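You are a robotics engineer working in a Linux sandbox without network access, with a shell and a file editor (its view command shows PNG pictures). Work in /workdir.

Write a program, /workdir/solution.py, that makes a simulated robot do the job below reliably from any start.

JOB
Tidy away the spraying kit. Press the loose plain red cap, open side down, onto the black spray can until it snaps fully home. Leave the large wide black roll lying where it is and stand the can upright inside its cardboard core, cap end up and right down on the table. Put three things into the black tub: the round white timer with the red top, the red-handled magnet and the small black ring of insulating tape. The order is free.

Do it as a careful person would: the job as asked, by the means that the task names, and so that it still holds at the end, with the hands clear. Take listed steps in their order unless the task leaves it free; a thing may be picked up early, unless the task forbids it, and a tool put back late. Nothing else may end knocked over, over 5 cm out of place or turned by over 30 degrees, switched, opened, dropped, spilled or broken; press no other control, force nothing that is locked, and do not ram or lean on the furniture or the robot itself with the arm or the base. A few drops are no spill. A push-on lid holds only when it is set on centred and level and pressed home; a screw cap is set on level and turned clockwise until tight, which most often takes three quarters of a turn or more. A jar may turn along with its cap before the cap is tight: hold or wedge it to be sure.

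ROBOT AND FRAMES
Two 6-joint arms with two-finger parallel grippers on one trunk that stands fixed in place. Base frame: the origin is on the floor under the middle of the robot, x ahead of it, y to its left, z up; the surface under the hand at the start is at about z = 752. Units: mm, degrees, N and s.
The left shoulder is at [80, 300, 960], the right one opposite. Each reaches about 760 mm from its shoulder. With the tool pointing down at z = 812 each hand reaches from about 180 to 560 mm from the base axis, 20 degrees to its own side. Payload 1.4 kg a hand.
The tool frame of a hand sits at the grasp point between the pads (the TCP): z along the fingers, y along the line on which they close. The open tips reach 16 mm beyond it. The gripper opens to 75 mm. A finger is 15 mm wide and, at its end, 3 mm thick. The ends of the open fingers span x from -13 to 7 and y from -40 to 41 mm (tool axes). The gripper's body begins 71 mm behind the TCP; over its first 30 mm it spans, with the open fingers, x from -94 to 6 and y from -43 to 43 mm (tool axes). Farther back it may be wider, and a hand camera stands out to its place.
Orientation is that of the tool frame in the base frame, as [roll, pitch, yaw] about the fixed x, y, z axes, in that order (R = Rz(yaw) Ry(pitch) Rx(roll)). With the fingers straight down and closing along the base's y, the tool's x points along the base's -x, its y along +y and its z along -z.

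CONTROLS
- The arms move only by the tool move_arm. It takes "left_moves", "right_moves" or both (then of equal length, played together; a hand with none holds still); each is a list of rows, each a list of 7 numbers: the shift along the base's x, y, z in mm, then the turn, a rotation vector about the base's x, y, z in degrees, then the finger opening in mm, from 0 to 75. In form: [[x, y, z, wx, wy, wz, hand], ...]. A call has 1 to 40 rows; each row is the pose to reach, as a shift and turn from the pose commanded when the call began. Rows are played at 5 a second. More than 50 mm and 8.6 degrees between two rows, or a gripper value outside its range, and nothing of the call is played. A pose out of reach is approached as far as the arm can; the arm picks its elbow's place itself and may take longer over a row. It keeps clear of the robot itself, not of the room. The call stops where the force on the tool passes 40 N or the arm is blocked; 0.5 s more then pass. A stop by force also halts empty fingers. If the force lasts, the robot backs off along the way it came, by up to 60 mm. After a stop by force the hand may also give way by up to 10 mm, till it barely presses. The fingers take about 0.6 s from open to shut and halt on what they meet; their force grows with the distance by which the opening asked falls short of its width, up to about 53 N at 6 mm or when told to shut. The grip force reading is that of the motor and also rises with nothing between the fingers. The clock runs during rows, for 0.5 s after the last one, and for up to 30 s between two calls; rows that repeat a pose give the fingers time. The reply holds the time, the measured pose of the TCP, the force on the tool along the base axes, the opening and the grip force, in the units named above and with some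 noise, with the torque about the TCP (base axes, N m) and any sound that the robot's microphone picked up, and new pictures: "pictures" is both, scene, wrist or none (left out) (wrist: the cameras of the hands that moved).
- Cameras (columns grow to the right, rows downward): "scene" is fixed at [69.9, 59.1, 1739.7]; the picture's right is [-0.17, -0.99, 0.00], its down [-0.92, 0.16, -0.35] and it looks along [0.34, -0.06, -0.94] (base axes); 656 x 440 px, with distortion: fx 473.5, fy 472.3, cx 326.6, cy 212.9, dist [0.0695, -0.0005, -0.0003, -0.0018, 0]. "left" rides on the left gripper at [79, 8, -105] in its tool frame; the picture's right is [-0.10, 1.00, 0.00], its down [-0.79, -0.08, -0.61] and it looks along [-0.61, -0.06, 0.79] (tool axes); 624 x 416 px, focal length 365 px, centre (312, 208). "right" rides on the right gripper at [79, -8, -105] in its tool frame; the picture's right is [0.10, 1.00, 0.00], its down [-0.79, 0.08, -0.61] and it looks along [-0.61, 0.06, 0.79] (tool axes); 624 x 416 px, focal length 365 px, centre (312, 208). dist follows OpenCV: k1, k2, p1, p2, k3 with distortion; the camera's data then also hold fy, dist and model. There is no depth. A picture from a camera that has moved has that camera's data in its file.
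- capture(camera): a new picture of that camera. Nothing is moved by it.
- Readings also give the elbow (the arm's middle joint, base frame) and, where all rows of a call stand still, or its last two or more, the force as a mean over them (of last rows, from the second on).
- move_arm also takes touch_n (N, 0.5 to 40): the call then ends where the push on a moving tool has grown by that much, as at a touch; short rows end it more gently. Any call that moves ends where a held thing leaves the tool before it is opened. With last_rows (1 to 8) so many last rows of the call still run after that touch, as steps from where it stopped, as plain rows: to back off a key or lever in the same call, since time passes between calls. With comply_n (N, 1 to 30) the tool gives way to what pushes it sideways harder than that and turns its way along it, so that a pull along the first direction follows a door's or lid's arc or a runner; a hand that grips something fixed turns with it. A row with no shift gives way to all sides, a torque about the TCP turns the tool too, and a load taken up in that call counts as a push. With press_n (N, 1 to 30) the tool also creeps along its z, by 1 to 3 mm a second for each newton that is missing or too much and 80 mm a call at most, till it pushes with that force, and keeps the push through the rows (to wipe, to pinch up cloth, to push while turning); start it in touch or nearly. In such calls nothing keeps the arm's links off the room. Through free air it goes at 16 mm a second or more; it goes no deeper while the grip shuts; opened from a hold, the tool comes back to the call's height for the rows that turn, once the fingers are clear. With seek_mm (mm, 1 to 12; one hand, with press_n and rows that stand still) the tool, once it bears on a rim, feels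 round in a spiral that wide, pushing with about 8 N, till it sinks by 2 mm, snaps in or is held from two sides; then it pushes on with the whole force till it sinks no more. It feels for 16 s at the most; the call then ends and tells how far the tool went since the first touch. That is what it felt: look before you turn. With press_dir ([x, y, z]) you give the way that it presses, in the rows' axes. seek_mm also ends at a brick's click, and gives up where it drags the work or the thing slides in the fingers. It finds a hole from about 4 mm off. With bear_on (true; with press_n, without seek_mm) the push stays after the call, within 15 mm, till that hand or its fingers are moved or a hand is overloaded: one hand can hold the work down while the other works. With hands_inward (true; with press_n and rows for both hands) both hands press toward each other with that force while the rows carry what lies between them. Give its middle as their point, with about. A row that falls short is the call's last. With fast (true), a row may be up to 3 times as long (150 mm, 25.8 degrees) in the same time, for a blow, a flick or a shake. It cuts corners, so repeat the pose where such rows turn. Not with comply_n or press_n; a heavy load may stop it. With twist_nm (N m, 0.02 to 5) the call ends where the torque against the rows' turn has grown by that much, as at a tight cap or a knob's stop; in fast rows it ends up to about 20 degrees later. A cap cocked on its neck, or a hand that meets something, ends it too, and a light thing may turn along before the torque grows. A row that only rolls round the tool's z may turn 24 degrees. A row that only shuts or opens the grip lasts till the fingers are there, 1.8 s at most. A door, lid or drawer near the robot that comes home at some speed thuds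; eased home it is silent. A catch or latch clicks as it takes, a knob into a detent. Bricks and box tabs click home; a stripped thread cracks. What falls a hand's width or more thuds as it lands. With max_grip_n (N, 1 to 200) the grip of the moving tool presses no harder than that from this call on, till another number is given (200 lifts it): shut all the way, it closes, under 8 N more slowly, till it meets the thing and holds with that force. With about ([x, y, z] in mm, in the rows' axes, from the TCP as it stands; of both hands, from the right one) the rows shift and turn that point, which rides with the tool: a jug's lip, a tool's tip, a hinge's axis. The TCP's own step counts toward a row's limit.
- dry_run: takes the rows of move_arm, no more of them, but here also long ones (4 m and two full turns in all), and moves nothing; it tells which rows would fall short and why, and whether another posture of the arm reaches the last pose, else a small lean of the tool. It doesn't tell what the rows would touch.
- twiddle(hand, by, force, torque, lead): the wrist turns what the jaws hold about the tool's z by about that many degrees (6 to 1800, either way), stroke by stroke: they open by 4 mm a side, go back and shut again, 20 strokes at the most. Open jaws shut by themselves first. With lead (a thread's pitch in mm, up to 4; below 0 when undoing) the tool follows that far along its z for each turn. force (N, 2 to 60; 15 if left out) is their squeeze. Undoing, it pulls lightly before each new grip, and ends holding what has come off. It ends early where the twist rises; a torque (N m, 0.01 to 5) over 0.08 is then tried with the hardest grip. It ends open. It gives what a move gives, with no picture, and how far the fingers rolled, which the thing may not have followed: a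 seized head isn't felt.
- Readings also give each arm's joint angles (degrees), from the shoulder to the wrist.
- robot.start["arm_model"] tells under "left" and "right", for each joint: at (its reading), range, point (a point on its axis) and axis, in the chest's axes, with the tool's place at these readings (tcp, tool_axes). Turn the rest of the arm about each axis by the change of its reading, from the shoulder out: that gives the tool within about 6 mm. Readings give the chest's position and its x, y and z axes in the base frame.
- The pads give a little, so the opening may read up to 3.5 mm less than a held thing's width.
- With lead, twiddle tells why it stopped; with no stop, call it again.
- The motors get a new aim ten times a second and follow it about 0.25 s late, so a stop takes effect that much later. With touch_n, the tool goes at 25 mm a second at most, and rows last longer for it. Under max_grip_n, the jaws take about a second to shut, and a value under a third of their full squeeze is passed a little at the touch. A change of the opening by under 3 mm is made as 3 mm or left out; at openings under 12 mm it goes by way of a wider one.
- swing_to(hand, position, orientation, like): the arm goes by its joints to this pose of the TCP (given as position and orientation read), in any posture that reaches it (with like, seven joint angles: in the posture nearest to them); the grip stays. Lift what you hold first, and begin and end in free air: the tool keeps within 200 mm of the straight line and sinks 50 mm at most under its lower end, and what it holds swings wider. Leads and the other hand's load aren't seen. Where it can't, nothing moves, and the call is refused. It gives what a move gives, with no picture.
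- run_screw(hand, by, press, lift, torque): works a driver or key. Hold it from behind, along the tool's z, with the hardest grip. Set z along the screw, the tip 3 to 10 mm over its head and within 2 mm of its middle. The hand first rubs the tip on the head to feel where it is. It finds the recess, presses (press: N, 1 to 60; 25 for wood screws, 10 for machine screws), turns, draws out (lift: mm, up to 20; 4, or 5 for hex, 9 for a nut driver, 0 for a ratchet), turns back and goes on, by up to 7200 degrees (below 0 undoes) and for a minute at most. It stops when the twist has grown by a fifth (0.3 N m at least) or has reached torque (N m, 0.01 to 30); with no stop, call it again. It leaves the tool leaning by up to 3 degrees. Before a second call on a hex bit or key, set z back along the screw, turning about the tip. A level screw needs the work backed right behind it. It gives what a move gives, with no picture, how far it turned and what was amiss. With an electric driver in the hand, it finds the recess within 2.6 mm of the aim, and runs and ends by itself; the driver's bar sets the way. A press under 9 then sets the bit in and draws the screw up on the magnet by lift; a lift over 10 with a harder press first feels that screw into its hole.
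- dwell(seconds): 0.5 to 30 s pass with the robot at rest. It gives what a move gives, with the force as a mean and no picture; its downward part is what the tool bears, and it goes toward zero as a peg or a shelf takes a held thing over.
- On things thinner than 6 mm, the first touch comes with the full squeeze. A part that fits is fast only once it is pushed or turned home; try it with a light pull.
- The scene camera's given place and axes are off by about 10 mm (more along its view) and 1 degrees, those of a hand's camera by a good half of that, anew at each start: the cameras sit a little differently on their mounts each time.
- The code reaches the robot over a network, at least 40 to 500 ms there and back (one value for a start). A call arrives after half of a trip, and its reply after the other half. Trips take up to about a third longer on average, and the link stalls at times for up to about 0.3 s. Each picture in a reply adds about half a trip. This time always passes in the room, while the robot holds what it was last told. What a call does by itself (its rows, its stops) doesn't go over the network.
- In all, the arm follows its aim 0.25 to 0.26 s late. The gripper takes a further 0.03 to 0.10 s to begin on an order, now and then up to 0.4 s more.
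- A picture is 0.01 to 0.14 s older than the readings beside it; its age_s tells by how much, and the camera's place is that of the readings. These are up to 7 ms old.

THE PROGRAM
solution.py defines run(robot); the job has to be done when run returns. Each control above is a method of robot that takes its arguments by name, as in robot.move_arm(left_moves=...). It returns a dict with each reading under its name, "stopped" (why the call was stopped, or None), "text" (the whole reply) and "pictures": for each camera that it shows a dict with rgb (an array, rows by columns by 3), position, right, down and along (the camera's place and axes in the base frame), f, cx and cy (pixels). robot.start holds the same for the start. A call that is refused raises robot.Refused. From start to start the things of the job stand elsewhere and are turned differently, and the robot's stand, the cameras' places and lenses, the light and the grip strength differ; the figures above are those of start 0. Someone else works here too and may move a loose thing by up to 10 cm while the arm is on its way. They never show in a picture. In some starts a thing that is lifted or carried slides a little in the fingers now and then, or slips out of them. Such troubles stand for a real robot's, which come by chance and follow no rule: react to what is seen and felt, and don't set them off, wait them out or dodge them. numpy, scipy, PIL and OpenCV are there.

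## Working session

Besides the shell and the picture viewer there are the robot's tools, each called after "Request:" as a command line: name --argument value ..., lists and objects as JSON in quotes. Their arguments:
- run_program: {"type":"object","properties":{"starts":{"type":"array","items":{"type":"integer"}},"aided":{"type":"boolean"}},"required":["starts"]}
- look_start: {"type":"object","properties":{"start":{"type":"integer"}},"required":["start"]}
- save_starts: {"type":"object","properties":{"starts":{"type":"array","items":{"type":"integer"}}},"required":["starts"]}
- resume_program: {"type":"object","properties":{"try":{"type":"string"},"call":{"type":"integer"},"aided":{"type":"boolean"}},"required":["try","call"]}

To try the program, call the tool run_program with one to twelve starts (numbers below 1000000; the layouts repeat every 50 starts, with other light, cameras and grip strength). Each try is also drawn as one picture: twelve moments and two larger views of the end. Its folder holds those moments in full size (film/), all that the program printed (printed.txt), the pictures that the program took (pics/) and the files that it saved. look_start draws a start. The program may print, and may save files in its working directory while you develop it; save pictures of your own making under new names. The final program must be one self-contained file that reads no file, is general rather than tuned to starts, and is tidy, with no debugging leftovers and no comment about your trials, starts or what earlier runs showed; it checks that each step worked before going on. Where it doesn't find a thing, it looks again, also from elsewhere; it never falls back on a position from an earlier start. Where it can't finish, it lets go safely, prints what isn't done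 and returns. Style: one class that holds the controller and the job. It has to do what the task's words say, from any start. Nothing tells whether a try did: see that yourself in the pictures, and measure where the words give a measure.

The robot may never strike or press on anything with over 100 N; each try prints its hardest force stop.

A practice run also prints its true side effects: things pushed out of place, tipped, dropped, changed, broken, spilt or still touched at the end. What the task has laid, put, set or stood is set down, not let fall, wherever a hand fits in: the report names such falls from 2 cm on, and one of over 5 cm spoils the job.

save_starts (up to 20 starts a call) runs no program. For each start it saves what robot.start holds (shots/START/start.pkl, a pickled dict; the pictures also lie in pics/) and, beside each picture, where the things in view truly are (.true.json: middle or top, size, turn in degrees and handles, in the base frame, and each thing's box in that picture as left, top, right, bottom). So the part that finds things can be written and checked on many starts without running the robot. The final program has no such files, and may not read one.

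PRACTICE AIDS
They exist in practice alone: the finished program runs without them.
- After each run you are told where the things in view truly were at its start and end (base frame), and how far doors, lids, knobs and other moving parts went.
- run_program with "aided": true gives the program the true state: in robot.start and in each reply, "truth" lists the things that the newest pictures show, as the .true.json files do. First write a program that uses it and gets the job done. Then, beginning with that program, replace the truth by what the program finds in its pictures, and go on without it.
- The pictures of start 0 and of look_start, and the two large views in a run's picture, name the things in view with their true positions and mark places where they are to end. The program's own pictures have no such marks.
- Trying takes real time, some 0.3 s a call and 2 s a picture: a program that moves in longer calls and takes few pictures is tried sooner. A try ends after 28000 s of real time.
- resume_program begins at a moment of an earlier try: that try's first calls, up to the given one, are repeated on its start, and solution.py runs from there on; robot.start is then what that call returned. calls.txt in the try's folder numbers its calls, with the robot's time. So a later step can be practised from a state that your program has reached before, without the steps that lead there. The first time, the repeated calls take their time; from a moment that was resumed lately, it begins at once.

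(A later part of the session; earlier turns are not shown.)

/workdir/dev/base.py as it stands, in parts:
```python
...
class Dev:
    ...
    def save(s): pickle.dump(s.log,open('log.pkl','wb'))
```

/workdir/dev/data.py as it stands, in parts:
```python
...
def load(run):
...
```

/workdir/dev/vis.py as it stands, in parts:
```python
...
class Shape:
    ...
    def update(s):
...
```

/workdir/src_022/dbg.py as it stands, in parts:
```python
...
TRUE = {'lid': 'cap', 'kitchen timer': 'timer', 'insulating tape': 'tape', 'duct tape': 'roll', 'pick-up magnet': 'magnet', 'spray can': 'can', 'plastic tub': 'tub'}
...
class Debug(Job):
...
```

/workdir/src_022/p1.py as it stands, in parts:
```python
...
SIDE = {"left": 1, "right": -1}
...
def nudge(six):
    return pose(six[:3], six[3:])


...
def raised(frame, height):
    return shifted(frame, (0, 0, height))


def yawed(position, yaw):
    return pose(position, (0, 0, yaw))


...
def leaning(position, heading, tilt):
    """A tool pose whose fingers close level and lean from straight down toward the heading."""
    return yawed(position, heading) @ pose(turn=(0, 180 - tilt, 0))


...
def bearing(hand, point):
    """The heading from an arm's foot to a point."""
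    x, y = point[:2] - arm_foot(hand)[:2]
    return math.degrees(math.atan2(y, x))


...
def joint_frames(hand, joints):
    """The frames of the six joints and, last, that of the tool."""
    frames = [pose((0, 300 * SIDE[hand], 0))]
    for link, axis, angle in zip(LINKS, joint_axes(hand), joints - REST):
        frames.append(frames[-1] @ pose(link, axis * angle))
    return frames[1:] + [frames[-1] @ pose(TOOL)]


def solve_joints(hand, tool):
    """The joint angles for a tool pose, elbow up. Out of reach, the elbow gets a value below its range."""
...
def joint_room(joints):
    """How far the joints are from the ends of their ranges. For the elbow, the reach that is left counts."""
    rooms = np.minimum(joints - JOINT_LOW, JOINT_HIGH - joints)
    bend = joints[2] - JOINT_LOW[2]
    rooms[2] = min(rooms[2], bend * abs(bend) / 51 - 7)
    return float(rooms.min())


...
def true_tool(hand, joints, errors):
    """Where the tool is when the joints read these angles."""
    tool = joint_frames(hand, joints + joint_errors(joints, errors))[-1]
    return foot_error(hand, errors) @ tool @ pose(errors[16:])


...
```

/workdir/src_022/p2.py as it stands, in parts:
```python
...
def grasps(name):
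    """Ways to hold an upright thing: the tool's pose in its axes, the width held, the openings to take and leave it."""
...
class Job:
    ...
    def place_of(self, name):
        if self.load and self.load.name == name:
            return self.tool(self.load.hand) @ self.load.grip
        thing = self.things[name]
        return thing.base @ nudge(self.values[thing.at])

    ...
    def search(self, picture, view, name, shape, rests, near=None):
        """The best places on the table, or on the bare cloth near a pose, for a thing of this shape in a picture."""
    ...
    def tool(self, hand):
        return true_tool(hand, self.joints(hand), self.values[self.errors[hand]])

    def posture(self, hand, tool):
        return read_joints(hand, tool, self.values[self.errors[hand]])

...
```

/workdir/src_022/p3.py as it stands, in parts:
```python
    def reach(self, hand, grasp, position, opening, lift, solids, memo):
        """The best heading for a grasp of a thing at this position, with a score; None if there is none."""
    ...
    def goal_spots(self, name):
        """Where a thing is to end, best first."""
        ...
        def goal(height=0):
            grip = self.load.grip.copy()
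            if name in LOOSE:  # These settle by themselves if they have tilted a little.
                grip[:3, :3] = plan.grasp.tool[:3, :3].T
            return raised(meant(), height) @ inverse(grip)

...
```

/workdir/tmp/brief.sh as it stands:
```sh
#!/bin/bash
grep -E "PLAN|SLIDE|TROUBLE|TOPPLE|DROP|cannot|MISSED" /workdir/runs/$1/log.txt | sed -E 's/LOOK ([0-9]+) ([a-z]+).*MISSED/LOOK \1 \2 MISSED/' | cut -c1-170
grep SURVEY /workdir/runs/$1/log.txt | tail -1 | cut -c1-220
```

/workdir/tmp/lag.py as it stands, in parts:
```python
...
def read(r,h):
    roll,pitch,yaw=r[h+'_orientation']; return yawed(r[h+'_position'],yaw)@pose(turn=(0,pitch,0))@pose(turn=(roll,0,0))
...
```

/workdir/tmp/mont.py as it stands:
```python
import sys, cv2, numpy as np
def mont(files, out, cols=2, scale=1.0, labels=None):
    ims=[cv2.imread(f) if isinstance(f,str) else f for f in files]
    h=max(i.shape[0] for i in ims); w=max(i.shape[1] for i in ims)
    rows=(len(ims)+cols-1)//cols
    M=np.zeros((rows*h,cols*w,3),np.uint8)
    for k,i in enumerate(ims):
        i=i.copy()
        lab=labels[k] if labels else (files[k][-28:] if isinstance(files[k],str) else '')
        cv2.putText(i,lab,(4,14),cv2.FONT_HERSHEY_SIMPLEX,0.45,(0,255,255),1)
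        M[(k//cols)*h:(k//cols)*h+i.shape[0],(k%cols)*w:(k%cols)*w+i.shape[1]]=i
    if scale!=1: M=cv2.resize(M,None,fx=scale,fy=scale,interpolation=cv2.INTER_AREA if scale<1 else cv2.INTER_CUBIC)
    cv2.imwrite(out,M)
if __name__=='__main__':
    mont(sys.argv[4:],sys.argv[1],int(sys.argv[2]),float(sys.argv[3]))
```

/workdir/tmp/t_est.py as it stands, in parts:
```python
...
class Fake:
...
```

View /workdir/runs/022_start106/map.png

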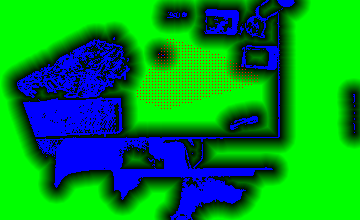

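```bash
cd /workdir && awk '$1>279 && $1<326' runs/022_start106/log.txt | cut -c1-200; ls runs/022_start106/film runs/022_start106 | head -120 | tr '\n' ' '
```

```text
279.3   fingers r 75 -> 75.1 grip 0.2
279.3 LOOK 32 scene roll 1.0/0.76; timer 1.0/0.89; tape 1.0/0.79; tub 1.0/0.81; magnet 1.0/0.74; can 1.0/0.86 
279.3   fingers l 75 -> 75.1 grip 0.0
279.3   fingers r 75 -> 75.1 grip 0.2
279.3 SURVEY {'tub': [599, 116, 750], 'roll': [696, -219, 750], 'timer': [552, -197, 750], 'tape': [535, 204, 750], 'can': [527, -31, 750], 'magnet': [456, 46, 750]} real 719 cpu 74 s, call 155
279.3 PLAN magnet left tilt 40 at [-1.7  0.  52. ] w 24 from [456.  46. 750.] hd -33 gap 29 -> tub [40. -8.  3.] hd -15 gap 12 rest [0. 0. 0.] score 8.8
293.6   g l [455.  47. 859.] miss [-2.2 -1.6 -1.2  0.4  1.   0. ] F [-4.5, 3.4, -1.0] b0 o 75.1 
293.6 LOOK 33 left roll 0.1/0.00; timer 0.5/0.86; tub 0.5/0.64; magnet 0.5/0.81; can 0.8/0.70  MOVED magnet [-1.3  2.4 -0.1]
295.3   fingers l 48 -> 48.1 grip 0.1
296.3   g l [454.  50. 859.] miss [-0.8  2.5 -2.5 -0.2  0.5 -0.1] F [5.5, -3.9, -1.0] b0 o 48.1 
297.3   g l [454.  50. 853.] miss [-0.6  1.  -1.  -0.1  0.   0. ] F [-2.5, 1.2, 2.1] b0 o 48.1 
298.5   g l [454.  50. 836.] miss [ 0.6 -1.1  2.1  0.  -0.3  0.1] F [-0.2, -0.3, 2.0] b0 o 48.1 
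299.7   g l [454.  50. 822.] miss [-0.  -0.6  0.4  0.  -0.1  0.1] F [0.0, 0.6, 1.8] b0 o 48.1 
300.9   g l [454.  50. 806.] miss [-0.4  1.5  0.2 -0.1 -0.1 -0.1] F [-4.1, 2.1, 2.0] b0 o 48.1 
301.9   g l [454.  50. 804.] miss [ 0.2 -1.3 -0.3  0.1 -0.1 -0. ] F [-1.2, 0.4, 0.8] b0 o 48.1 
301.9 LOOK 34 left timer 0.4/0.76; tub 0.4/0.60; magnet 1.0/0.60; can 0.2/0.00 
304.9   fingers l 0 -> 24.5 grip 25.4
305.9   g l [455.  47. 807.] miss [ 0.1 -0.5 -1.   0.   0.1 -0. ] F [4.1, -2.4, -3.2] b1 o 24.5 
307.3   g l [455.  47. 835.] miss [ 0.   0.5  1.   0.  -0.1 -0.1] F [0.3, 0.2, -4.3] b1 o 24.5 
307.3 LOOK 35 left magnet 0.8/0.64 d[ 1.4  1.  -0.9  0.8 -1.8 -0.3]; roll 0.1/0.00; timer 1.0/0.84; tub 0.6/0.63; can 0.3/0.70 
311.9   g l [422. 334. 934.] miss [-0.   1.4  0.5 -0.   0.   0.1] F [-0.8, -0.8, -2.4] b1 o 24.5 
311.9 LOOK 36 left magnet 0.8/0.67 d[-1.4  0.3  0.8  0.2  0.1 -0.1]; roll 0.5/0.64; tape 1.0/0.76; tub 1.0/0.62; can 0.5/0.85  MOVED magnet [-0.5  1.8  1.5]
315.9   g l [629. 142. 918.] miss [ 0.7 -0.7  0.   0.  -0.1  0. ] F [-8.6, 2.7, -3.6] b1 o 24.5 
316.9   g l [629. 142. 903.] miss [-0.9  0.  -1.2  0.   0.7 -0. ] F [-0.2, 1.0, 0.2] b1 o 24.5 
316.9 LOOK 37 left magnet 0.8/0.60 d[ 0.8 -0.2 -0.   0.4  1.7 -0.1]; roll 0.3/0.85; tub 0.3/0.90 
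318.9   g l [627. 140. 872.] miss [-1.1 -0.1 -0.6  0.  -0.1 -0.2] F [-2.5, 2.8, -0.2] b1 o 24.5 
320.1   g l [627. 140. 856.] miss [ 0.   0.   0.8 -0.  -0.3 -0.1] F [-2.6, 0.5, -0.8] b1 o 24.5 
321.3   g l [627. 140. 840.] miss [-0.1 -0.3 -0.3 -0.1 -0.2  0.4] F [-2.1, 1.9, 1.0] b1 o 24.5 
322.5   g l [627. 140. 824.] miss [ 0.  -0.8 -0.6  0.1  0.2 -0.1] F [-5.3, 2.0, 0.4] b1 o 24.5 
323.7   g l [627. 140. 807.] miss [ 0.9  0.2  2.2 -0.1  0.1 -0.2] F [4.1, -1.1, 0.8] b1 o 24.5 
324.7   g l [627. 140. 807.] miss [ 1.1 -0.4  0.9 -0.1 -0.5  0.2] F [0.4, 1.1, -1.8] b1 o 24.5 
325.7   g l [629. 140. 808.] miss [ 1.5  1.8 -1.  -0.  -0.3  0. ] F [-7.5, 1.7, 2.6] b0 o 24.5 
runs/022_start106: calls.pkl calls.txt film film.png log.txt map.png pics printed.txt solution.py state123.pkl state155.pkl state189.pkl state262.pkl state291.pkl state3.pkl state324.pkl state360.pkl state386.pkl state40.pkl state77.pkl state94.pkl v02_right.jpg v03_right.jpg v04_right.jpg v05_right.jpg v06_right.jpg v07_right.jpg v08_right.jpg v09_right.jpg v10_right.jpg v11_scene.jpg v12_left.jpg v13_left.jpg v14_left.jpg v15_left.jpg v16_left.jpg v17_left.jpg v18_left.jpg v19_left.jpg v20_scene.jpg v21_left.jpg v22_scene.jpg v23_left.jpg v24_left.jpg v25_left.jpg v26_scene.jpg v27_right.jpg v28_right.jpg v29_right.jpg v30_right.jpg v31_right.jpg v32_scene.jpg v33_left.jpg v34_left.jpg v35_left.jpg v36_left.jpg v37_left.jpg v38_left.jpg v39_scene.jpg v40_left.jpg v41_left.jpg v42_left.jpg v43_left.jpg v44_left.jpg v45_left.jpg v46_scene.jpg v47_scene.jpg v48_scene.jpg v49_scene.jpg v50_left.jpg v51_left.jpg v54_right.jpg v55_right.jpg v56_right.jpg v57_left.jpg v58_left.jpg v59_right.jpg v60_right.jpg v61_right.jpg v62_right.jpg v63_right.jpg v64_right.jpg v65_scene.jpg v66_left.jpg v67_left.jpg v68_left.jpg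 v69_left.jpg v70_left.jpg v71_left.jpg v72_scene.jpg v73_right.jpg v74_right.jpg v75_right.jpg v76_right.jpg v77_right.jpg v78_right.jpg v79_scene.jpg v80_right.jpg v81_scene.jpg v82_left.jpg v83_left.jpg v84_left.jpg v85_scene.jpg  runs/022_start106/film: 00_0s.png 01_41s.png 02_80s.png 03_126s.png 04_173s.png 05_224s.png 06_295s.png 07_384s.png 08_476s.png 09_531s.png 10_583s.png 11_623s.png 
```

```bash
cd /workdir && python - <<'E'
import json,glob
seen={}
for s in range(40):
    for f in sorted(glob.glob(f'shots/{s}/pics/*.true.json')):
        d=json.load(open(f))
        items=d if isinstance(d,list) else d.get('things',d)
        for t in items:
            n=t.get('name') or t.get('what')
            if n and 'rack' in n and s not in seen: seen[s]=t
for s,t in seen.items(): print(s,{k:v for k,v in t.items() if k!='box'})
E
python tmp/mont.py tmp/m.png 2 1 runs/022_start106/film/06_295s.png runs/022_start106/film/07_384s.png shots/6/pics/000_left.png runs/022_start106/v36_left.jpg
```

```text
(no output)
```

View /workdir/tmp/m.png

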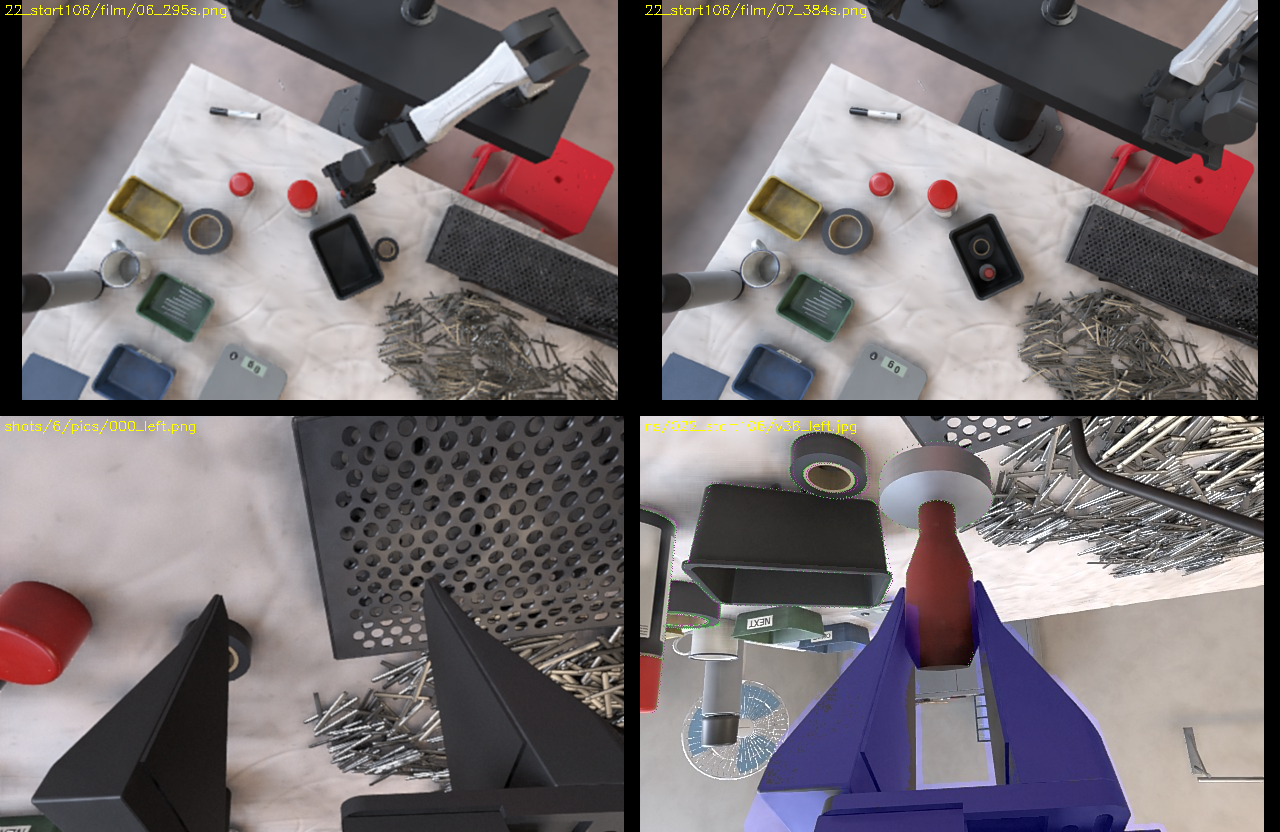

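```bash
cd /workdir && awk '$1>384 && $1<445' runs/022_start106/log.txt | grep -v fingers | cut -c1-180; python - <<'E'
import json,glob
f=sorted(glob.glob('/workdir/shots/6/pics/*.true.json'))
for g in f:
    d=json.load(open(g)); print(g,type(d), (list(d)[:5] if isinstance(d,dict) else d[0]))
    items=d if isinstance(d,list) else [x for v in d.values() if isinstance(v,list) for x in v]
    for t in items:
        if isinstance(t,dict) and 'strip' not in str(t): print('  ',str(t)[:200])
E
```

```text
384.2 LOOK 46 scene roll 1.0/0.76; timer 1.0/0.89; tub 1.0/0.89; can 1.0/0.85 
384.2 search tape 630,140:0.32 585,715:0.28 685,425:0.28 560,475:0.26
387.6   g l [ 209.  175. 1060.] miss [ 0.9 -1.7 -0.7  0.6  0.2  0.4] F [0.9, -0.1, 1.4] b0 o 74.9 
387.6 LOOK 47 scene roll 1.0/0.76; timer 1.0/0.89; tub 1.0/0.88; can 1.0/0.86 
387.6 search tape 630,140:0.33 585,715:0.27 685,425:0.27 560,475:0.27
391.1   g l [ 255.  300. 1060.] miss [-0.9  0.5 -0.1 -0.5  0.3 -0.9] F [-3.1, -1.1, -2.6] b0 o 74.9 
393.5   g r [ 209. -175. 1060.] miss [-0.4  2.9 -0.9 -0.7  0.4  0. ] F [-0.4, -4.2, -4.8] b0 o 75.1 
393.5 LOOK 48 scene roll 1.0/0.76; timer 1.0/0.89; tub 1.0/0.89; can 1.0/0.86 
393.5 search tape 630,140:0.32 585,715:0.27 685,425:0.27 290,-25:0.26
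397.2   g r [ 273. -307. 1060.] miss [-0.4 -1.3  0.1  0.8  0.2  0.1] F [-2.5, 0.4, -3.1] b0 o 75.1 
399.8   g r [ 198. -438. 1060.] miss [ 0.4 -0.9  0.7 -0.2 -0.2  0. ] F [0.0, 2.2, -0.5] b0 o 75.1 
399.8 LOOK 49 scene roll 1.0/0.76; timer 1.0/0.89; tub 1.0/0.89; can 1.0/0.86 
399.8 search tape 630,140:0.31 685,425:0.28 585,715:0.27 560,475:0.26
403.5   g r [ 255. -300. 1060.] miss [-0.2  0.6 -0.6 -0.5  0.1 -0.2] F [-0.8, -1.9, -2.1] b0 o 75.1 
406.3   g l [ 489.  133. 1020.] miss [-0.7  0.7 -0.6  0.3 -0.2  0.1] F [-5.8, 2.2, -2.9] b0 o 74.9 
406.3 LOOK 50 left roll 0.2/0.77; timer 0.6/0.85; tub 0.6/0.86; can 0.9/0.77 
406.3 search tape 885,-160:0.26 730,320:0.25 680,-410:0.26
408.6   g l [ 534.  167. 1020.] miss [ 0.7  1.7  1.4 -0.2  0.1  0.1] F [-8.4, 1.6, -4.3] b0 o 74.9 
408.6 LOOK 51 left roll 0.7/0.76; tub 0.4/0.93; can 0.3/0.83 
408.6 search tape 850,-215:0.32 890,-505:0.23 770,-370:0.22
411.8   g l [ 548.  398. 1020.] miss [-0.5 -1.9 -2.5 -0.2 -0.3 -0.2] F [-11.5, -3.1, -5.1] b0 o 74.9 
411.8 LOOK 52 left  
411.8 search tape 745,755:0.40 755,695:0.32 740,335:0.27 735,545:0.30
415.0   g l [ 475.  628. 1020.] miss [ 18.2 -26.8   6.1   5.4  -0.4   4. ] F [-7.0, -12.8, -5.9] b0 o 74.3 
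415.0 LOOK 53 left  
415.0 search tape 695,810:0.38 745,770:0.33 810,500:0.31 660,845:0.28
418.9   g l [ 255.  300. 1060.] miss [-16.4  25.8  -2.9  -5.   -0.1  -3.4] F [0.9, 2.1, 1.1] b0 o 74.9 
422.2   g r [ 598. -232. 1020.] miss [ 1.5  1.5 -0.3  0.5 -0.   0.2] F [-9.5, -1.5, -4.7] b0 o 75.1 
422.2 LOOK 54 right roll 0.3/0.92 
422.2 search tape 850,-175:0.31 800,-195:0.22 875,-380:0.23 860,-235:0.22
424.6   g r [ 456. -217. 1020.] miss [-1.9 -1.6  0.  -0.1 -0.2 -0.4] F [7.4, 0.0, 2.7] b0 o 75.1 
424.6 LOOK 55 right roll 0.9/0.86; timer 1.0/0.90; tub 0.5/0.65; can 0.9/0.88 
424.6 search tape 760,-210:0.26 735,-185:0.27
427.5   g r [ 440.  -82. 1020.] miss [ 1.1 -0.1 -0.3 -0.3 -0.1  0.4] F [-0.9, -0.9, -0.2] b0 o 75.1 
427.5 LOOK 56 right roll 0.9/0.83; timer 0.3/0.89; tub 0.5/0.79; can 0.9/0.86 
427.5 search tape 620,770:0.36 850,-180:0.34 555,650:0.32 755,-210:0.23
431.4   g r [ 255. -300. 1060.] miss [ 0.5  2.   0.8  0.6  0.1 -0.2] F [2.3, 1.8, 1.8] b0 o 75.1 
434.4   g l [ 503.  148. 1020.] miss [-2.2  0.6 -1.1 -0.4  0.8 -0.2] F [-8.0, 2.6, -3.9] b0 o 74.9 
434.4 LOOK 57 left roll 0.5/0.86; timer 0.2/0.00; tub 0.6/0.84; can 0.9/0.77 
434.4 search tape 750,375:0.36 735,310:0.30 890,-505:0.26
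437.7   g l [ 360.  300. 1020.] miss [ 2.2  0.7 -0.6  0.3 -0.6  0.1] F [0.3, -0.6, 0.4] b0 o 74.9 
437.7 LOOK 58 left roll 0.3/0.74; tub 0.9/0.83; can 0.6/0.82 
437.7 search tape 850,-220:0.39 670,320:0.36 710,570:0.30 590,545:0.30
440.2   g l [ 255.  300. 1060.] miss [-1.3 -2.   1.6  0.  -0.2  0. ] F [2.5, 0.4, 2.3] b0 o 74.9 
441.8   g r [ 360. -300. 1020.] miss [-1.2 -3.5  0.3 -0.3 -0.2  0.2] F [-5.3, 0.8, -3.6] b0 o 75.1 
441.8 LOOK 59 right roll 1.0/0.87; timer 0.6/0.91; tub 0.1/0.00; can 0.9/0.87 
441.8 search tape 845,-205:0.29 740,-185:0.23
444.4   g r [ 255. -300. 1060.] miss [ 0.1  1.3 -0.4  0.1  0.2 -0. ] F [1.5, 0.5, 1.6] b0 o 75.1 
444.4 SURVEY {'tub': [597, 116, 750], 'roll': [697, -219, 749], 'timer': [554, -197, 750], 'can': [526, -32, 750]} real 1694 cpu 108 s, call 262
444.4 PLAN timer right tilt 20 at [ 3.  0. 38.] w 62 from [ 554. -197.  750.] hd 12 gap 51 -> None [455.  45. 750.] hd 41 gap 14 rest [0. 0. 0.] score 5.1
/workdir/shots/6/pics/000_left.true.json <class 'dict'> ['time_s', 'things']
   {'name': 'spray can', 'centre': [516.0, -37.0, 839.0], 'size': [66.0, 66.0, 179.0], 'yaw': -20.0, 'tilt': 0, 'foot_top_z': [750.0, 929.0], 'box': [0, 263, 8, 275]}
   {'name': 'work table', 'centre': [785.0, 350.0, 375.0], 'size': [1700.0, 970.0, 750.0], 'yaw': -90.0, 'tilt': 0, 'foot_top_z': [0.0, 750.0], 'box': [0, 0, 624, 416]}
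   {'name': 'insulating tape', 'centre': [521.0, 196.0, 759.0], 'size': [62.0, 62.0, 19.0], 'yaw': 107.0, 'tilt': 0, 'foot_top_z': [750.0, 769.0], 'box': [178, 202, 253, 265]}
   {'name': 'plastic tub', 'centre': [778.0, 45.0, 792.0], 'size': [170.0, 115.0, 85.0], 'yaw': -128.0, 'tilt': 0, 'foot_top_z': [750.0, 835.0], 'box': [225, 371, 232, 416]}
   {'name': 'pick-up magnet', 'centre': [596.0, -373.0, 785.0], 'size': [42.0, 42.0, 71.0], 'yaw': -146.0, 'tilt': 0, 'foot_top_z': [750.0, 821.0]}
   {'name': 'kitchen timer', 'centre': [617.0, 120.0, 767.0], 'size': [62.0, 62.0, 34.0], 'yaw': -110.0, 'tilt': 0, 'foot_top_z': [750.0, 784.0]}
   {'name': 'marker pen', 'centre': [375.0, -320.0, 759.0], 'size': [135.0, 20.0, 18.0], 'yaw': -70.0, 'tilt': 0, 'foot_top_z': [750.0, 768.0]}
/workdir/shots/6/pics/000_right.true.json <class 'dict'> ['time_s', 'things']
   {'name': 'spray can', 'centre': [516.0, -37.0, 839.0], 'size': [66.0, 66.0, 179.0], 'yaw': -20.0, 'tilt': 0, 'foot_top_z': [750.0, 929.0], 'box': [574, 204, 624, 313]}
   {'name': 'work table', 'centre': [785.0, 350.0, 375.0], 'size': [1700.0, 970.0, 750.0], 'yaw': -90.0, 'tilt': 0, 'foot_top_z': [0.0, 750.0], 'box': [0, 0, 624, 403]}
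   {'name': 'insulating tape', 'centre': [521.0, 196.0, 759.0], 'size': [62.0, 62.0, 19.0], 'yaw': 107.0, 'tilt': 0, 'foot_top_z': [750.0, 769.0]}
   {'name': 'plastic tub', 'centre': [778.0, 45.0, 792.0], 'size': [170.0, 115.0, 85.0], 'yaw': -128.0, 'tilt': 0, 'foot_top_z': [750.0, 835.0], 'box': [539, 364, 624, 416]}
   {'name': 'pick-up magnet', 'centre': [596.0, -373.0, 785.0], 'size': [42.0, 42.0, 71.0], 'yaw': -146.0, 'tilt': 0, 'foot_top_z': [750.0, 821.0], 'box': [204, 254, 255, 339]}
   {'name': 'kitchen timer', 'centre': [617.0, 120.0, 767.0], 'size': [62.0, 62.0, 34.0], 'yaw': -110.0, 'tilt': 0, 'foot_top_z': [750.0, 784.0]}
   {'name': 'marker pen', 'centre': [375.0, -320.0, 759.0], 'size': [135.0, 20.0, 18.0], 'yaw': -70.0, 'tilt': 0, 'foot_top_z': [750.0, 768.0], 'box': [185, 0, 414, 83]}
/workdir/shots/6/pics/000_scene.true.json <class 'dict'> ['time_s', 'things']
   {'name': 'spray can', 'centre': [516.0, -37.0, 839.0], 'size': [66.0, 66.0, 179.0], 'yaw': -20.0, 'tilt': 0, 'foot_top_z': [750.0, 929.0], 'box': [292, 201, 325, 248]}
   {'name': 'work table', 'centre': [785.0, 350.0, 375.0], 'size': [1700.0, 970.0, 750.0], 'yaw': -90.0, 'tilt': 0, 'foot_top_z': [0.0, 750.0], 'box': [-26, -24, 532, 450]}
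   {'name': 'insulating tape', 'centre': [521.0, 196.0, 759.0], 'size': [62.0, 62.0, 19.0], 'yaw': 107.0, 'tilt': 0, 'foot_top_z': [750.0, 769.0], 'box': [201, 267, 232, 297]}
   {'name': 'plastic tub', 'centre': [778.0, 45.0, 792.0], 'size': [170.0, 115.0, 85.0], 'yaw': -128.0, 'tilt': 0, 'foot_top_z': [750.0, 835.0], 'box': [174, 115, 263, 183]}
   {'name': 'pick-up magnet', 'centre': [596.0, -373.0, 785.0], 'size': [42.0, 42.0, 71.0], 'yaw': -146.0, 'tilt': 0, 'foot_top_z': [750.0, 821.0], 'box': [404, 124, 424, 149]}
   {'name': 'kitchen timer', 'centre': [617.0, 120.0, 767.0], 'size': [62.0, 62.0, 34.0], 'yaw': -110.0, 'tilt': 0, 'foot_top_z': [750.0, 784.0], 'box': [217, 221, 243, 243]}
   {'name': 'marker pen', 'centre': [375.0, -320.0, 759.0], 'size': [135.0, 20.0, 18.0], 'yaw': -70.0, 'tilt': 0, 'foot_top_z': [750.0, 768.0], 'box': [426, 201, 467, 249]}
```

```bash
cd /workdir && ls runs/022_start106/pics | grep png | sed -n 44,60p | tr '\n' ' '; python - <<'E'
import glob,sys
sys.path.insert(0,'/workdir/tmp')
f=sorted(glob.glob('/workdir/runs/022_start106/pics/*.png'))
print(len(f))
import subprocess
i=[k for k,x in enumerate(f)]
E
```

```text
229_left.png 233_left.png 236_left.png 239_left.png 250_left.png 253_scene.png 255_scene.png 258_scene.png 261_scene.png 264_left.png 265_left.png 267_left.png 268_left.png 270_left.png 271_left.png 273_left.png 274_left.png 98
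```

```bash
cd /workdir && P=runs/022_start106/pics; python tmp/mont.py tmp/m.png 3 0.7 $P/250_left.png $P/253_scene.png $P/270_left.png $P/271_left.png $P/273_left.png $P/274_left.png; python -c "
from PIL import Image
a=Image.open('/workdir/runs/022_start106/pics/253_scene.png'); print(a.size)
a.crop((0,220,330,440)).resize((1320,880),Image.LANCZOS).save('/workdir/tmp/z.png')"
```

```text
(656, 440)
```

View /workdir/tmp/m.png

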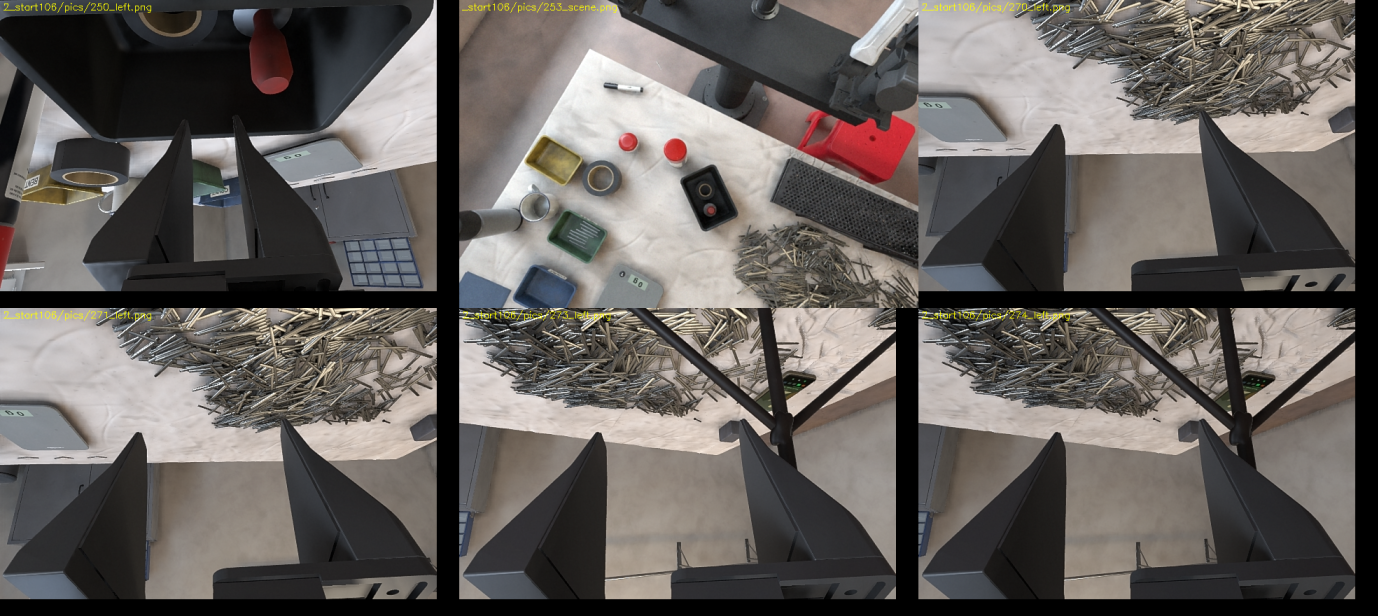

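```bash
cd /workdir && cat > tmp/last.py <<'E'
import sys,glob; sys.path.insert(0,'/workdir/tmp')
from t_span import *
def at(run,call=None):
    fs=sorted(glob.glob(f'/workdir/runs/{run}/state*.pkl'),key=lambda f:int(f.split('state')[-1][:-4]))
    f=fs[-1] if call is None else f'/workdir/runs/{run}/state{call}.pkl'
    r=Fake(); r.start=pickle.load(open('/workdir/shots/0/start.pkl','rb')); J=Debug(r); vars(J).update(pickle.load(open(f,'rb'))); return J
def truth(s):
    import json
    out={}
    for f in glob.glob(f'/workdir/shots/{s%50}/pics/*.true.json'):
        for t in json.load(open(f))['things']: out[TRUE.get(t['name'],t['name'])]=np.array(t['centre'])
    return out
E
cat > tmp/a1.py <<'E'
from last import *
home=np.array([0,26.7,0,0,0,0.])
for run in sorted(glob.glob('/workdir/runs/022_*')+glob.glob('/workdir/runs/019_*')+glob.glob('/workdir/runs/015_*')):
    run=run.split('/')[-1]; s=int(run.split('start')[1]); fs=sorted(int(f.split('state')[-1][:-4]) for f in glob.glob(f'/workdir/runs/{run}/state*.pkl'))
    if not fs: continue
    J0=at(run,fs[0]); J=at(run); T=truth(s)
    errs=[]
    for n in ('can','timer','magnet','tape','tub'):
        if n in T and n in J0.things:
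            th=J0.things[n]; errs.append((th.base@nudge(J.values[th.at]))[:2,3]-T[n][:2])
    o='%-13s things %s'%(run,np.median(errs,0))
    for h in SIDE:
        q=solve_joints(h,leaning((397,300*SIDE[h],885),0,0)); e=(true_tool(h,q,J.values[J.errors[h]])-joint_frames(h,q)[-1])[:3,3]
        o+='  %s%s %s'%(h[0],'*' if h in J.calibrated else ' ',e)
    print(o)
E
cd tmp; OPENBLAS_NUM_THREADS=1 python a1.py
```

```text
022_start100  things [-14.8  -9.6]  l* [-14.9 -11.1   6. ]  r* [-16.8 -10.    2.1]
022_start101  things [12.3 -0.8]  l* [9.2 0.2 1.2]  r* [12.  -2.5  2.7]
022_start102  things [4.7 0.2]  l* [ 4.9  0.6 -1.1]  r* [6.2 1.1 2.1]
022_start103  things [-3.8  1. ]  l* [-10.9   2.    1.7]  r* [0.5 0.1 1.5]
022_start104  things [ 0.8 12.6]  l* [-6.1 11.3  1.9]  r* [1.4 8.  2.5]
022_start106  things [13.1  7.6]  l* [11.6  6.4  1.2]  r* [11.9  6.2  0.9]
022_start107  things [-3.9 -5.8]  l* [-7.  -4.2  2.4]  r* [-3.5 -6.9  2.6]
022_start108  things [12.2 14.3]  l* [10.3 14.7  0.5]  r* [11.3 13.4  1.6]
022_start109  things [7.7 5.8]  l* [4.2 4.6 1.7]  r  [0.8 0.  3.7]
022_start110  things [-12.6 -13.2]  l* [-11.9 -14.5   2.2]  r* [-14.3 -12.5   1.7]
022_start111  things [-5.9 -0.4]  l* [-7.7 -0.2  1.8]  r* [-5.2  0.3  2.5]
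022_start55   things [11.3 21.7]  l  [0.8 0.  3.7]  r* [ 9.8 21.   2.1]
```

```bash
cd /workdir/tmp && cat > a2.py <<'E'
from last import *
J=at('022_start109'); J.log=sys.stdout
solids=J.solids(['can']); src=J.place_of('can')[:3,3]; goal=J.goal_spots('can')[0]
print('roll',goal.position,'can',src)
for g in grasps('can'):
    o=[]
    for h in SIDE:
        a=J.reach(h,g,src,g.take,g.lift,solids,{}); b=J.reach(h,g,goal.position,g.leave,goal.lift,solids,{})
        e=[joint_room(J.posture(h,raised(yawed(goal.position,bearing(h,goal.position))@g.tool,l))) for l in (0,75)]
        o.append('%s take %s leave %s ease %s'%(h[0],a and '%.0f'%a.score,b and '%.0f'%b.score,np.round(e,1)))
    print('%.0f'%np.degrees(np.arccos(-g.tool[2,2])),o)
J=at('022_start55'); solids=J.solids(['magnet'])
for dx,dy in ((0,0),(-11,-23),(-8,-20),(-5,-15),(-14,-26),(-11,-40)):
    src=J.place_of('magnet')[:3,3]+(dx,dy,0); best=[]
    for g in grasps('magnet'):
        a=J.reach('right',g,src,g.take,g.lift,solids,{})
        if a: best.append((round(a.score,1),round(a.gap),round(a.heading),round(np.degrees(np.arccos(-g.tool[2,2]))),g.tool[2,3]))
    print(src.round(),sorted(best)[::-1][:4])
E
OPENBLAS_NUM_THREADS=1 python a2.py; grep -c ok move_a.txt; grep LEFT move_a.txt
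```

```text
roll [ 750.9 -106.3  749.8] can [345.5  84.7 749.9]
20 ['l take 15 leave None ease [-339.  -416.3]', 'r take 13 leave None ease [-148.7 -200.3]']
15 ['l take 15 leave None ease [-412.6 -497.9]', 'r take None leave None ease [-192.5 -251.2]']
25 ['l take 15 leave None ease [-273.8 -342.4]', 'r take 15 leave None ease [-111.3 -155.5]']
10 ['l take 14 leave None ease [-494.3 -586.9]', 'r take None leave None ease [-242.8 -308. ]']
30 ['l take 15 leave None ease [-216.6 -276.1]', 'r take 15 leave None ease [ -80.1 -116.6]']
5 ['l take 13 leave None ease [-583.9 -682.3]', 'r take None leave None ease [-299.3 -370.2]']
35 ['l take 15 leave None ease [-167.6 -218. ]', 'r take 15 leave None ease [-55.1 -84. ]']
0 ['l take 11 leave None ease [-682.5 -786.7]', 'r take None leave None ease [-363.2 -439.7]']
40 ['l take 15 leave None ease [-125.5 -166.7]', 'r take 15 leave None ease [-38.1 -57.1]']
45 ['l take 15 leave None ease [ -90.4 -122.7]', 'r take 15 leave None ease [-26.9 -38.5]']
50 ['l take 15 leave None ease [-63.  -87.3]', 'r take 15 leave None ease [-16.4 -26.9]']
55 ['l take 15 leave None ease [-43.2 -61.1]', 'r take 15 leave None ease [ -8.  -16.6]']
60 ['l take 14 leave None ease [-33.6 -42.2]', 'r take 15 leave None ease [-4.  -8.1]']
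65 ['l take 13 leave None ease [-25.3 -32.8]', 'r take 15 leave None ease [12.8 -4.1]']
[ 147. -431.  750.] []
[ 136. -454.  750.] [(np.float64(8.0), 10, -100, 0, np.float64(62.0)), (np.float64(7.7), 9, -100, 0, np.float64(52.0)), (np.float64(4.1), 6, -100, 5, np.float64(62.0)), (np.float64(2.6), 4, -100, 5, np.float64(52.0))]
[ 139. -451.  750.] [(np.float64(6.1), 8, -98, 0, np.float64(62.0)), (np.float64(5.8), 8, -98, 0, np.float64(52.0)), (np.float64(2.3), 4, -98, 5, np.float64(62.0))]
[ 142. -446.  750.] [(np.float64(2.4), 4, -97, 0, np.float64(62.0)), (np.float64(2.2), 4, -97, 0, np.float64(52.0))]
[ 133. -457.  750.] [(np.float64(10.0), 12, -101, 0, np.float64(62.0)), (np.float64(9.6), 11, -101, 0, np.float64(52.0)), (np.float64(5.8), 8, -101, 5, np.float64(62.0)), (np.float64(4.5), 6, -101, 5, np.float64(52.0))]
[ 136. -471.  750.] [(13.8, 16, -90, 0, np.float64(62.0)), (13.8, 16, -90, 0, np.float64(52.0)), (13.2, 20, -102, 5, np.float64(62.0)), (13.2, 19, -102, 5, np.float64(52.0))]
44
1 1 cap r30 9, MOVE tim [678 169], MOVE tim [722 200], mag~ r20 -63, mag l65 -59, can r60 13 LEFT ['tape', 'timer'] 71s
4 2 cap r30 9, MOVE tim [790 122], SLIDE l 217mm -8, mag r35 6, MOVE tap [467 164], tap l35 4, SLIDE l 207mm 2, SLIDE l 208mm -7, SLIDE l 208mm 2, SLIDE l 208mm -7, SLIDE l 208mm 2, can r50 13 LEFT ['timer'] 63s
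```

View /workdir/runs/022_start55/film/11_227s.png

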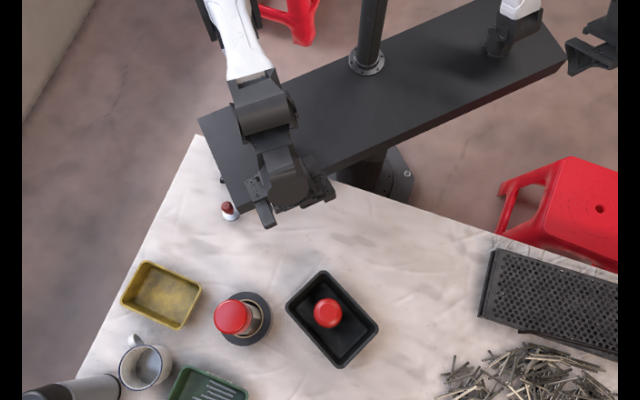

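```bash
cd /workdir && for s in 102 103 110; do echo == $s; grep -B3 "TROUBLE.*slipped" runs/022_start$s/log.txt | cut -c1-175; done; echo; grep -E "MISSED can" runs/022_start107/log.txt runs/022_start55/log.txt | cut -c1-260
```

```text
== 102
181.6   g r [ 422. -170.  832.] miss [ 0.9 -0.5  0.5 -0.1 -0.1  0.1] F [-0.5, 0.7, -3.7] b1 o 24.1 
181.6 LOOK 21 right magnet 0.7/0.66 d[ 0.2  0.2  0.2  0.4 -0.3 -0.1]; roll 0.6/0.82; tub 0.1/0.00; can 0.3/0.80 
184.4   g r [ 423. -171.  907.] miss [ 2.1 -1.1 -2.   0.3 -0.9 -0. ] F [-4.8, -0.4, 0.4] b1 o 0.0 stopped in row 5 (right hand): the held thing left the tool;
184.4 TROUBLE the magnet has slipped from the fingers
--
226.6 LOOK 25 right magnet 0.8/0.74 d[ 2.6  0.  -1.1 -0.3 -1.5  0.1]; timer 0.1/0.00; tape 0.2/0.00; tub 0.5/0.72; can 0.4/0.81  MOVED magnet [-0.1  2.5 -1.2]
228.9   g r [ 431. -165.  864.] miss [ 0.5  1.3 -0.1  0.1 -0.  -0.2] F [-0.1, -1.2, -2.4] b1 o 24.4 
233.2   g r [ 450. -141.  961.] miss [ -1.9  -6.3 -16.6  -8.9  -1.5 -16.4] F [-0.7, -0.4, 0.4] b1 o 0.0 stopped in row 13 (right hand): the held thing left the tool heard: thu
233.2 TROUBLE the magnet has slipped from the fingers
--
468.2   fingers l 0 -> 61.3 grip 16.4
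469.3   g l [614. 158. 803.] miss [-1.3 -0.2 -0.7 -0.1  0.5 -0. ] F [-3.8, 1.6, -2.1] b1 o 61.3 
471.1   g l [614. 158. 831.] miss [ 5.6 -0.8  4.3 -0.1 -1.1 -0.1] F [0.7, 0.1, -2.5] b1 o 52.4 stopped in row 4 (left hand): the held thing left the tool; 
471.1 TROUBLE the timer has slipped from the fingers
--
501.5   fingers l 0 -> 61.3 grip 16.3
502.6   g l [612. 159. 799.] miss [-1.   0.4 -0.7  0.1  0.4  0.1] F [0.1, -0.9, -1.6] b1 o 61.3 
504.4   g l [612. 159. 827.] miss [ 5.3 -1.7  9.1  0.  -1.3 -0.1] F [0.9, 0.1, -1.4] b1 o 52.4 stopped in row 4 (left hand): the held thing left the tool; 
504.4 TROUBLE the timer has slipped from the fingers
== 103
268.5   fingers l 0 -> 61.6 grip 16.5
269.5   g l [701. 184. 799.] miss [-1.5  0.4 -0.6  0.1  0.6 -0. ] F [-8.8, 1.4, -1.2] b1 o 61.6 
271.3   g l [701. 184. 827.] miss [ 8.7 -2.4 11.8  0.1 -2.4  0. ] F [-6.3, 1.3, -0.9] b1 o 49.7 stopped in row 4 (left hand): the held thing left the tool; 
271.3 TROUBLE the timer has slipped from the fingers
== 110
180.9   g r [ 402. -235.  841.] miss [ 2.5 -0.2  1.3  0.1 -0.1 -0.2] F [1.4, 0.5, -4.3] b1 o 25.2 
180.9 LOOK 20 right magnet 0.9/0.63 d[ 4.  -0.2 -0.8 -0.2 -0.2  0.1]; roll 1.0/0.71; tub 0.5/0.72; can 0.5/0.75  MOVED magnet [ 2.9  2.8 -1.1]
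185.7   g r [ 438.  -43. 1036.] miss [ -17.2 -112.7 -112.1   -2.5   -1.6   -3.1] F [0.0, -1.1, 0.4] b1 o 0.0 stopped in row 6 (right hand): the held thing left the tool;
185.7 TROUBLE the magnet has slipped from the fingers

runs/022_start107/log.txt: 41.4 LOOK 8 right cap 0.6/0.86 d[ 0.1 -0.1 -0.4 -0.6  0.2  0.1]; roll 0.2/0.79; timer 0.6/0.78; tub 0.1/0.00; magnet 0.4/0.84; can 1.0/0.28 MISSED can
runs/022_start107/log.txt: 52.4 LOOK 10 right cap 0.6/0.86 d[-0.2 -0.   0.2 -0.2 -0.1  0. ]; roll 0.2/0.75; timer 0.5/0.83; tub 0.1/0.00; magnet 0.4/0.84; can 1.0/0.28 MISSED can
runs/022_start107/log.txt: 63.8 LOOK 12 right cap 0.6/0.85 d[ 0.1 -0.  -0.  -0.1 -0.1 -0. ]; roll 0.2/0.75; timer 0.5/0.80; tub 0.1/0.00; magnet 0.4/0.84; can 1.0/0.25 MISSED can
runs/022_start55/log.txt: 34.8 LOOK 8 right cap 0.6/0.85 d[-0.5 -0.2  0.6  0.2  0.4 -0. ]; roll 0.2/0.84; tub 0.7/0.82; can 1.0/0.30 MISSED can
```

```bash
cd /workdir && python - <<'E'
import glob,re
from collections import Counter
takes=Counter(); 
for f in sorted(glob.glob('runs/0[12][0-9]_*/log.txt')):
    run=f.split('/')[1]
    if int(run[:3])<13: continue
    L=open(f).read().split('\n'); plan=None
    for i,l in enumerate(L):
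        if ' PLAN ' in l: plan=l; n=0
        m=re.search(r'fingers . 0 -> ([\d.]+) grip ([\d.]+)',l)
        if m and plan: grip=m.groups(); gi=i; 
        if m and plan and 'PLAN timer' in plan:
            t=re.search(r'tilt (\d+) at \[\s*(\S+)\s+\S+\s+(\S+)',plan); takes[(int(t[1])//15*15,t[3].strip('].'))]+=1
        if 'TROUBLE' in l and ('slipped' in l or 'slid' in l):
            g=[x for x in L[gi:i] if '   g ' in x]
            print(run,l.split('TROUBLE')[1][5:22],re.search(r'tilt.*?\]',plan)[0],'grip',grip,'glides',len(g),re.search(r'\[.*?\]',g[-1])[0])
print(sorted(takes.items()))
E
tmp/brief.sh 022_start103 | grep timer
```

```text
013_start6 magnet has slippe tilt 25 at [ 2.7  0.  52. ] grip ('24.0', '25.0') glides 4 [ 365. -103.  932.]
014_start18 can has slid in t tilt 20 at [  3.    0.  153.3] grip ('65.4', '29.6') glides 23 [ 454. -228.  981.]
014_start21 tape has slipped  tilt 40 at [ -4.8 -23.5  21.1] grip ('15.8', '13.7') glides 2 [461. 205. 902.]
014_start5 magnet has slid i tilt 0 at [ 3.  0. 52.] grip ('24.2', '21.0') glides 8 [ 137. -455.  856.]
014_start5 magnet has slid i tilt 0 at [ 3.  0. 52.] grip ('24.1', '27.1') glides 9 [ 139. -453.  856.]
014_start5 magnet has slid i tilt 0 at [ 3.  0. 52.] grip ('24.2', '21.2') glides 8 [ 139. -455.  856.]
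015_start26 magnet has slid i tilt 0 at [ 3.  0. 52.] grip ('24.1', '22.3') glides 7 [ 415. -176.  856.]
015_start31 timer has slid in tilt 45 at [-3.1  0.  48. ] grip ('61.6', '18.4') glides 8 [634. 167. 847.]
015_start31 timer has slid in tilt 45 at [-3.1  0.  48. ] grip ('61.6', '17.6') glides 7 [686. 112. 847.]
015_start34 magnet has slippe tilt 25 at [ 2.7  0.  52. ] grip ('24.0', '22.6') glides 3 [ 502. -328.  883.]
015_start34 magnet has slippe tilt 55 at [-5.7  0.  62. ] grip ('25.2', '24.3') glides 2 [ 499. -332.  841.]
019_start128 can has slid in t tilt 15 at [ -1.    0.  151.5] grip ('65.1', '26.5') glides 7 [ 250. -184.  983.]
019_start30 timer has slipped tilt 35 at [-0.3  0.  48. ] grip ('61.5', '20.4') glides 2 [656. 238. 826.]
019_start36 magnet has slippe tilt 35 at [-0.3  0.  52. ] grip ('24.4', '20.8') glides 18 [ 419. -168.  930.]
020_start0 can has slid in t tilt 55 at [ -5.7   0.  146. ] grip ('65.4', '25.6') glides 7 [388. -31. 983.]
020_start0 can has slid in t tilt 55 at [ -5.7   0.  146. ] grip ('65.1', '26.4') glides 7 [385. -29. 983.]
020_start38 magnet has slippe tilt 60 at [-6.9  0.  52. ] grip ('25.1', '24.6') glides 4 [317. 592. 847.]
021_start10 timer has slid in tilt 35 at [-5.  23.5 21.5] grip ('61.6', '15.8') glides 7 [693. 201. 847.]
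022_start102 magnet has slippe tilt 10 at [ 3.  0. 52.] grip ('24.1', '20.7') glides 3 [ 423. -171.  907.]
022_start102 magnet has slippe tilt 30 at [ 1.2  0.  52. ] grip ('24.4', '20.8') glides 4 [ 450. -141.  961.]
022_start102 timer has slipped tilt 35 at [-0.3  0.  48. ] grip ('61.3', '16.4') glides 2 [614. 158. 831.]
022_start102 timer has slipped tilt 35 at [-0.3  0.  48. ] grip ('61.3', '16.3') glides 2 [612. 159. 827.]
022_start103 timer has slipped tilt 45 at [-3.1  0.  48. ] grip ('61.6', '16.5') glides 2 [701. 184. 827.]
022_start110 magnet has slippe tilt 50 at [-4.4  0.  62. ] grip ('25.2', '26.1') glides 3 [ 438.  -43. 1036.]
[((15, '38'), 13), ((15, '48'), 9), ((30, '38'), 6), ((30, '48'), 70), ((45, '38'), 13), ((45, '48'), 29), ((60, '48'), 3)]
250.5 PLAN timer left tilt 45 at [-3.1  0.  48. ] w 62 from [702. 180. 750.] hd -11 gap 26 -> tub [26. -2. 22.] hd -25 gap 12 rest [0. 0. 0.] score 7.0
271.3 TROUBLE the timer has slipped from the fingers
281.4 PLAN timer left tilt 45 at [-3.1  0.  48. ] w 62 from [698. 180. 750.] hd -11 gap 25 -> tub [26. -2. 22.] hd -25 gap 12 rest [0. 0. 0.] score 7.0
```

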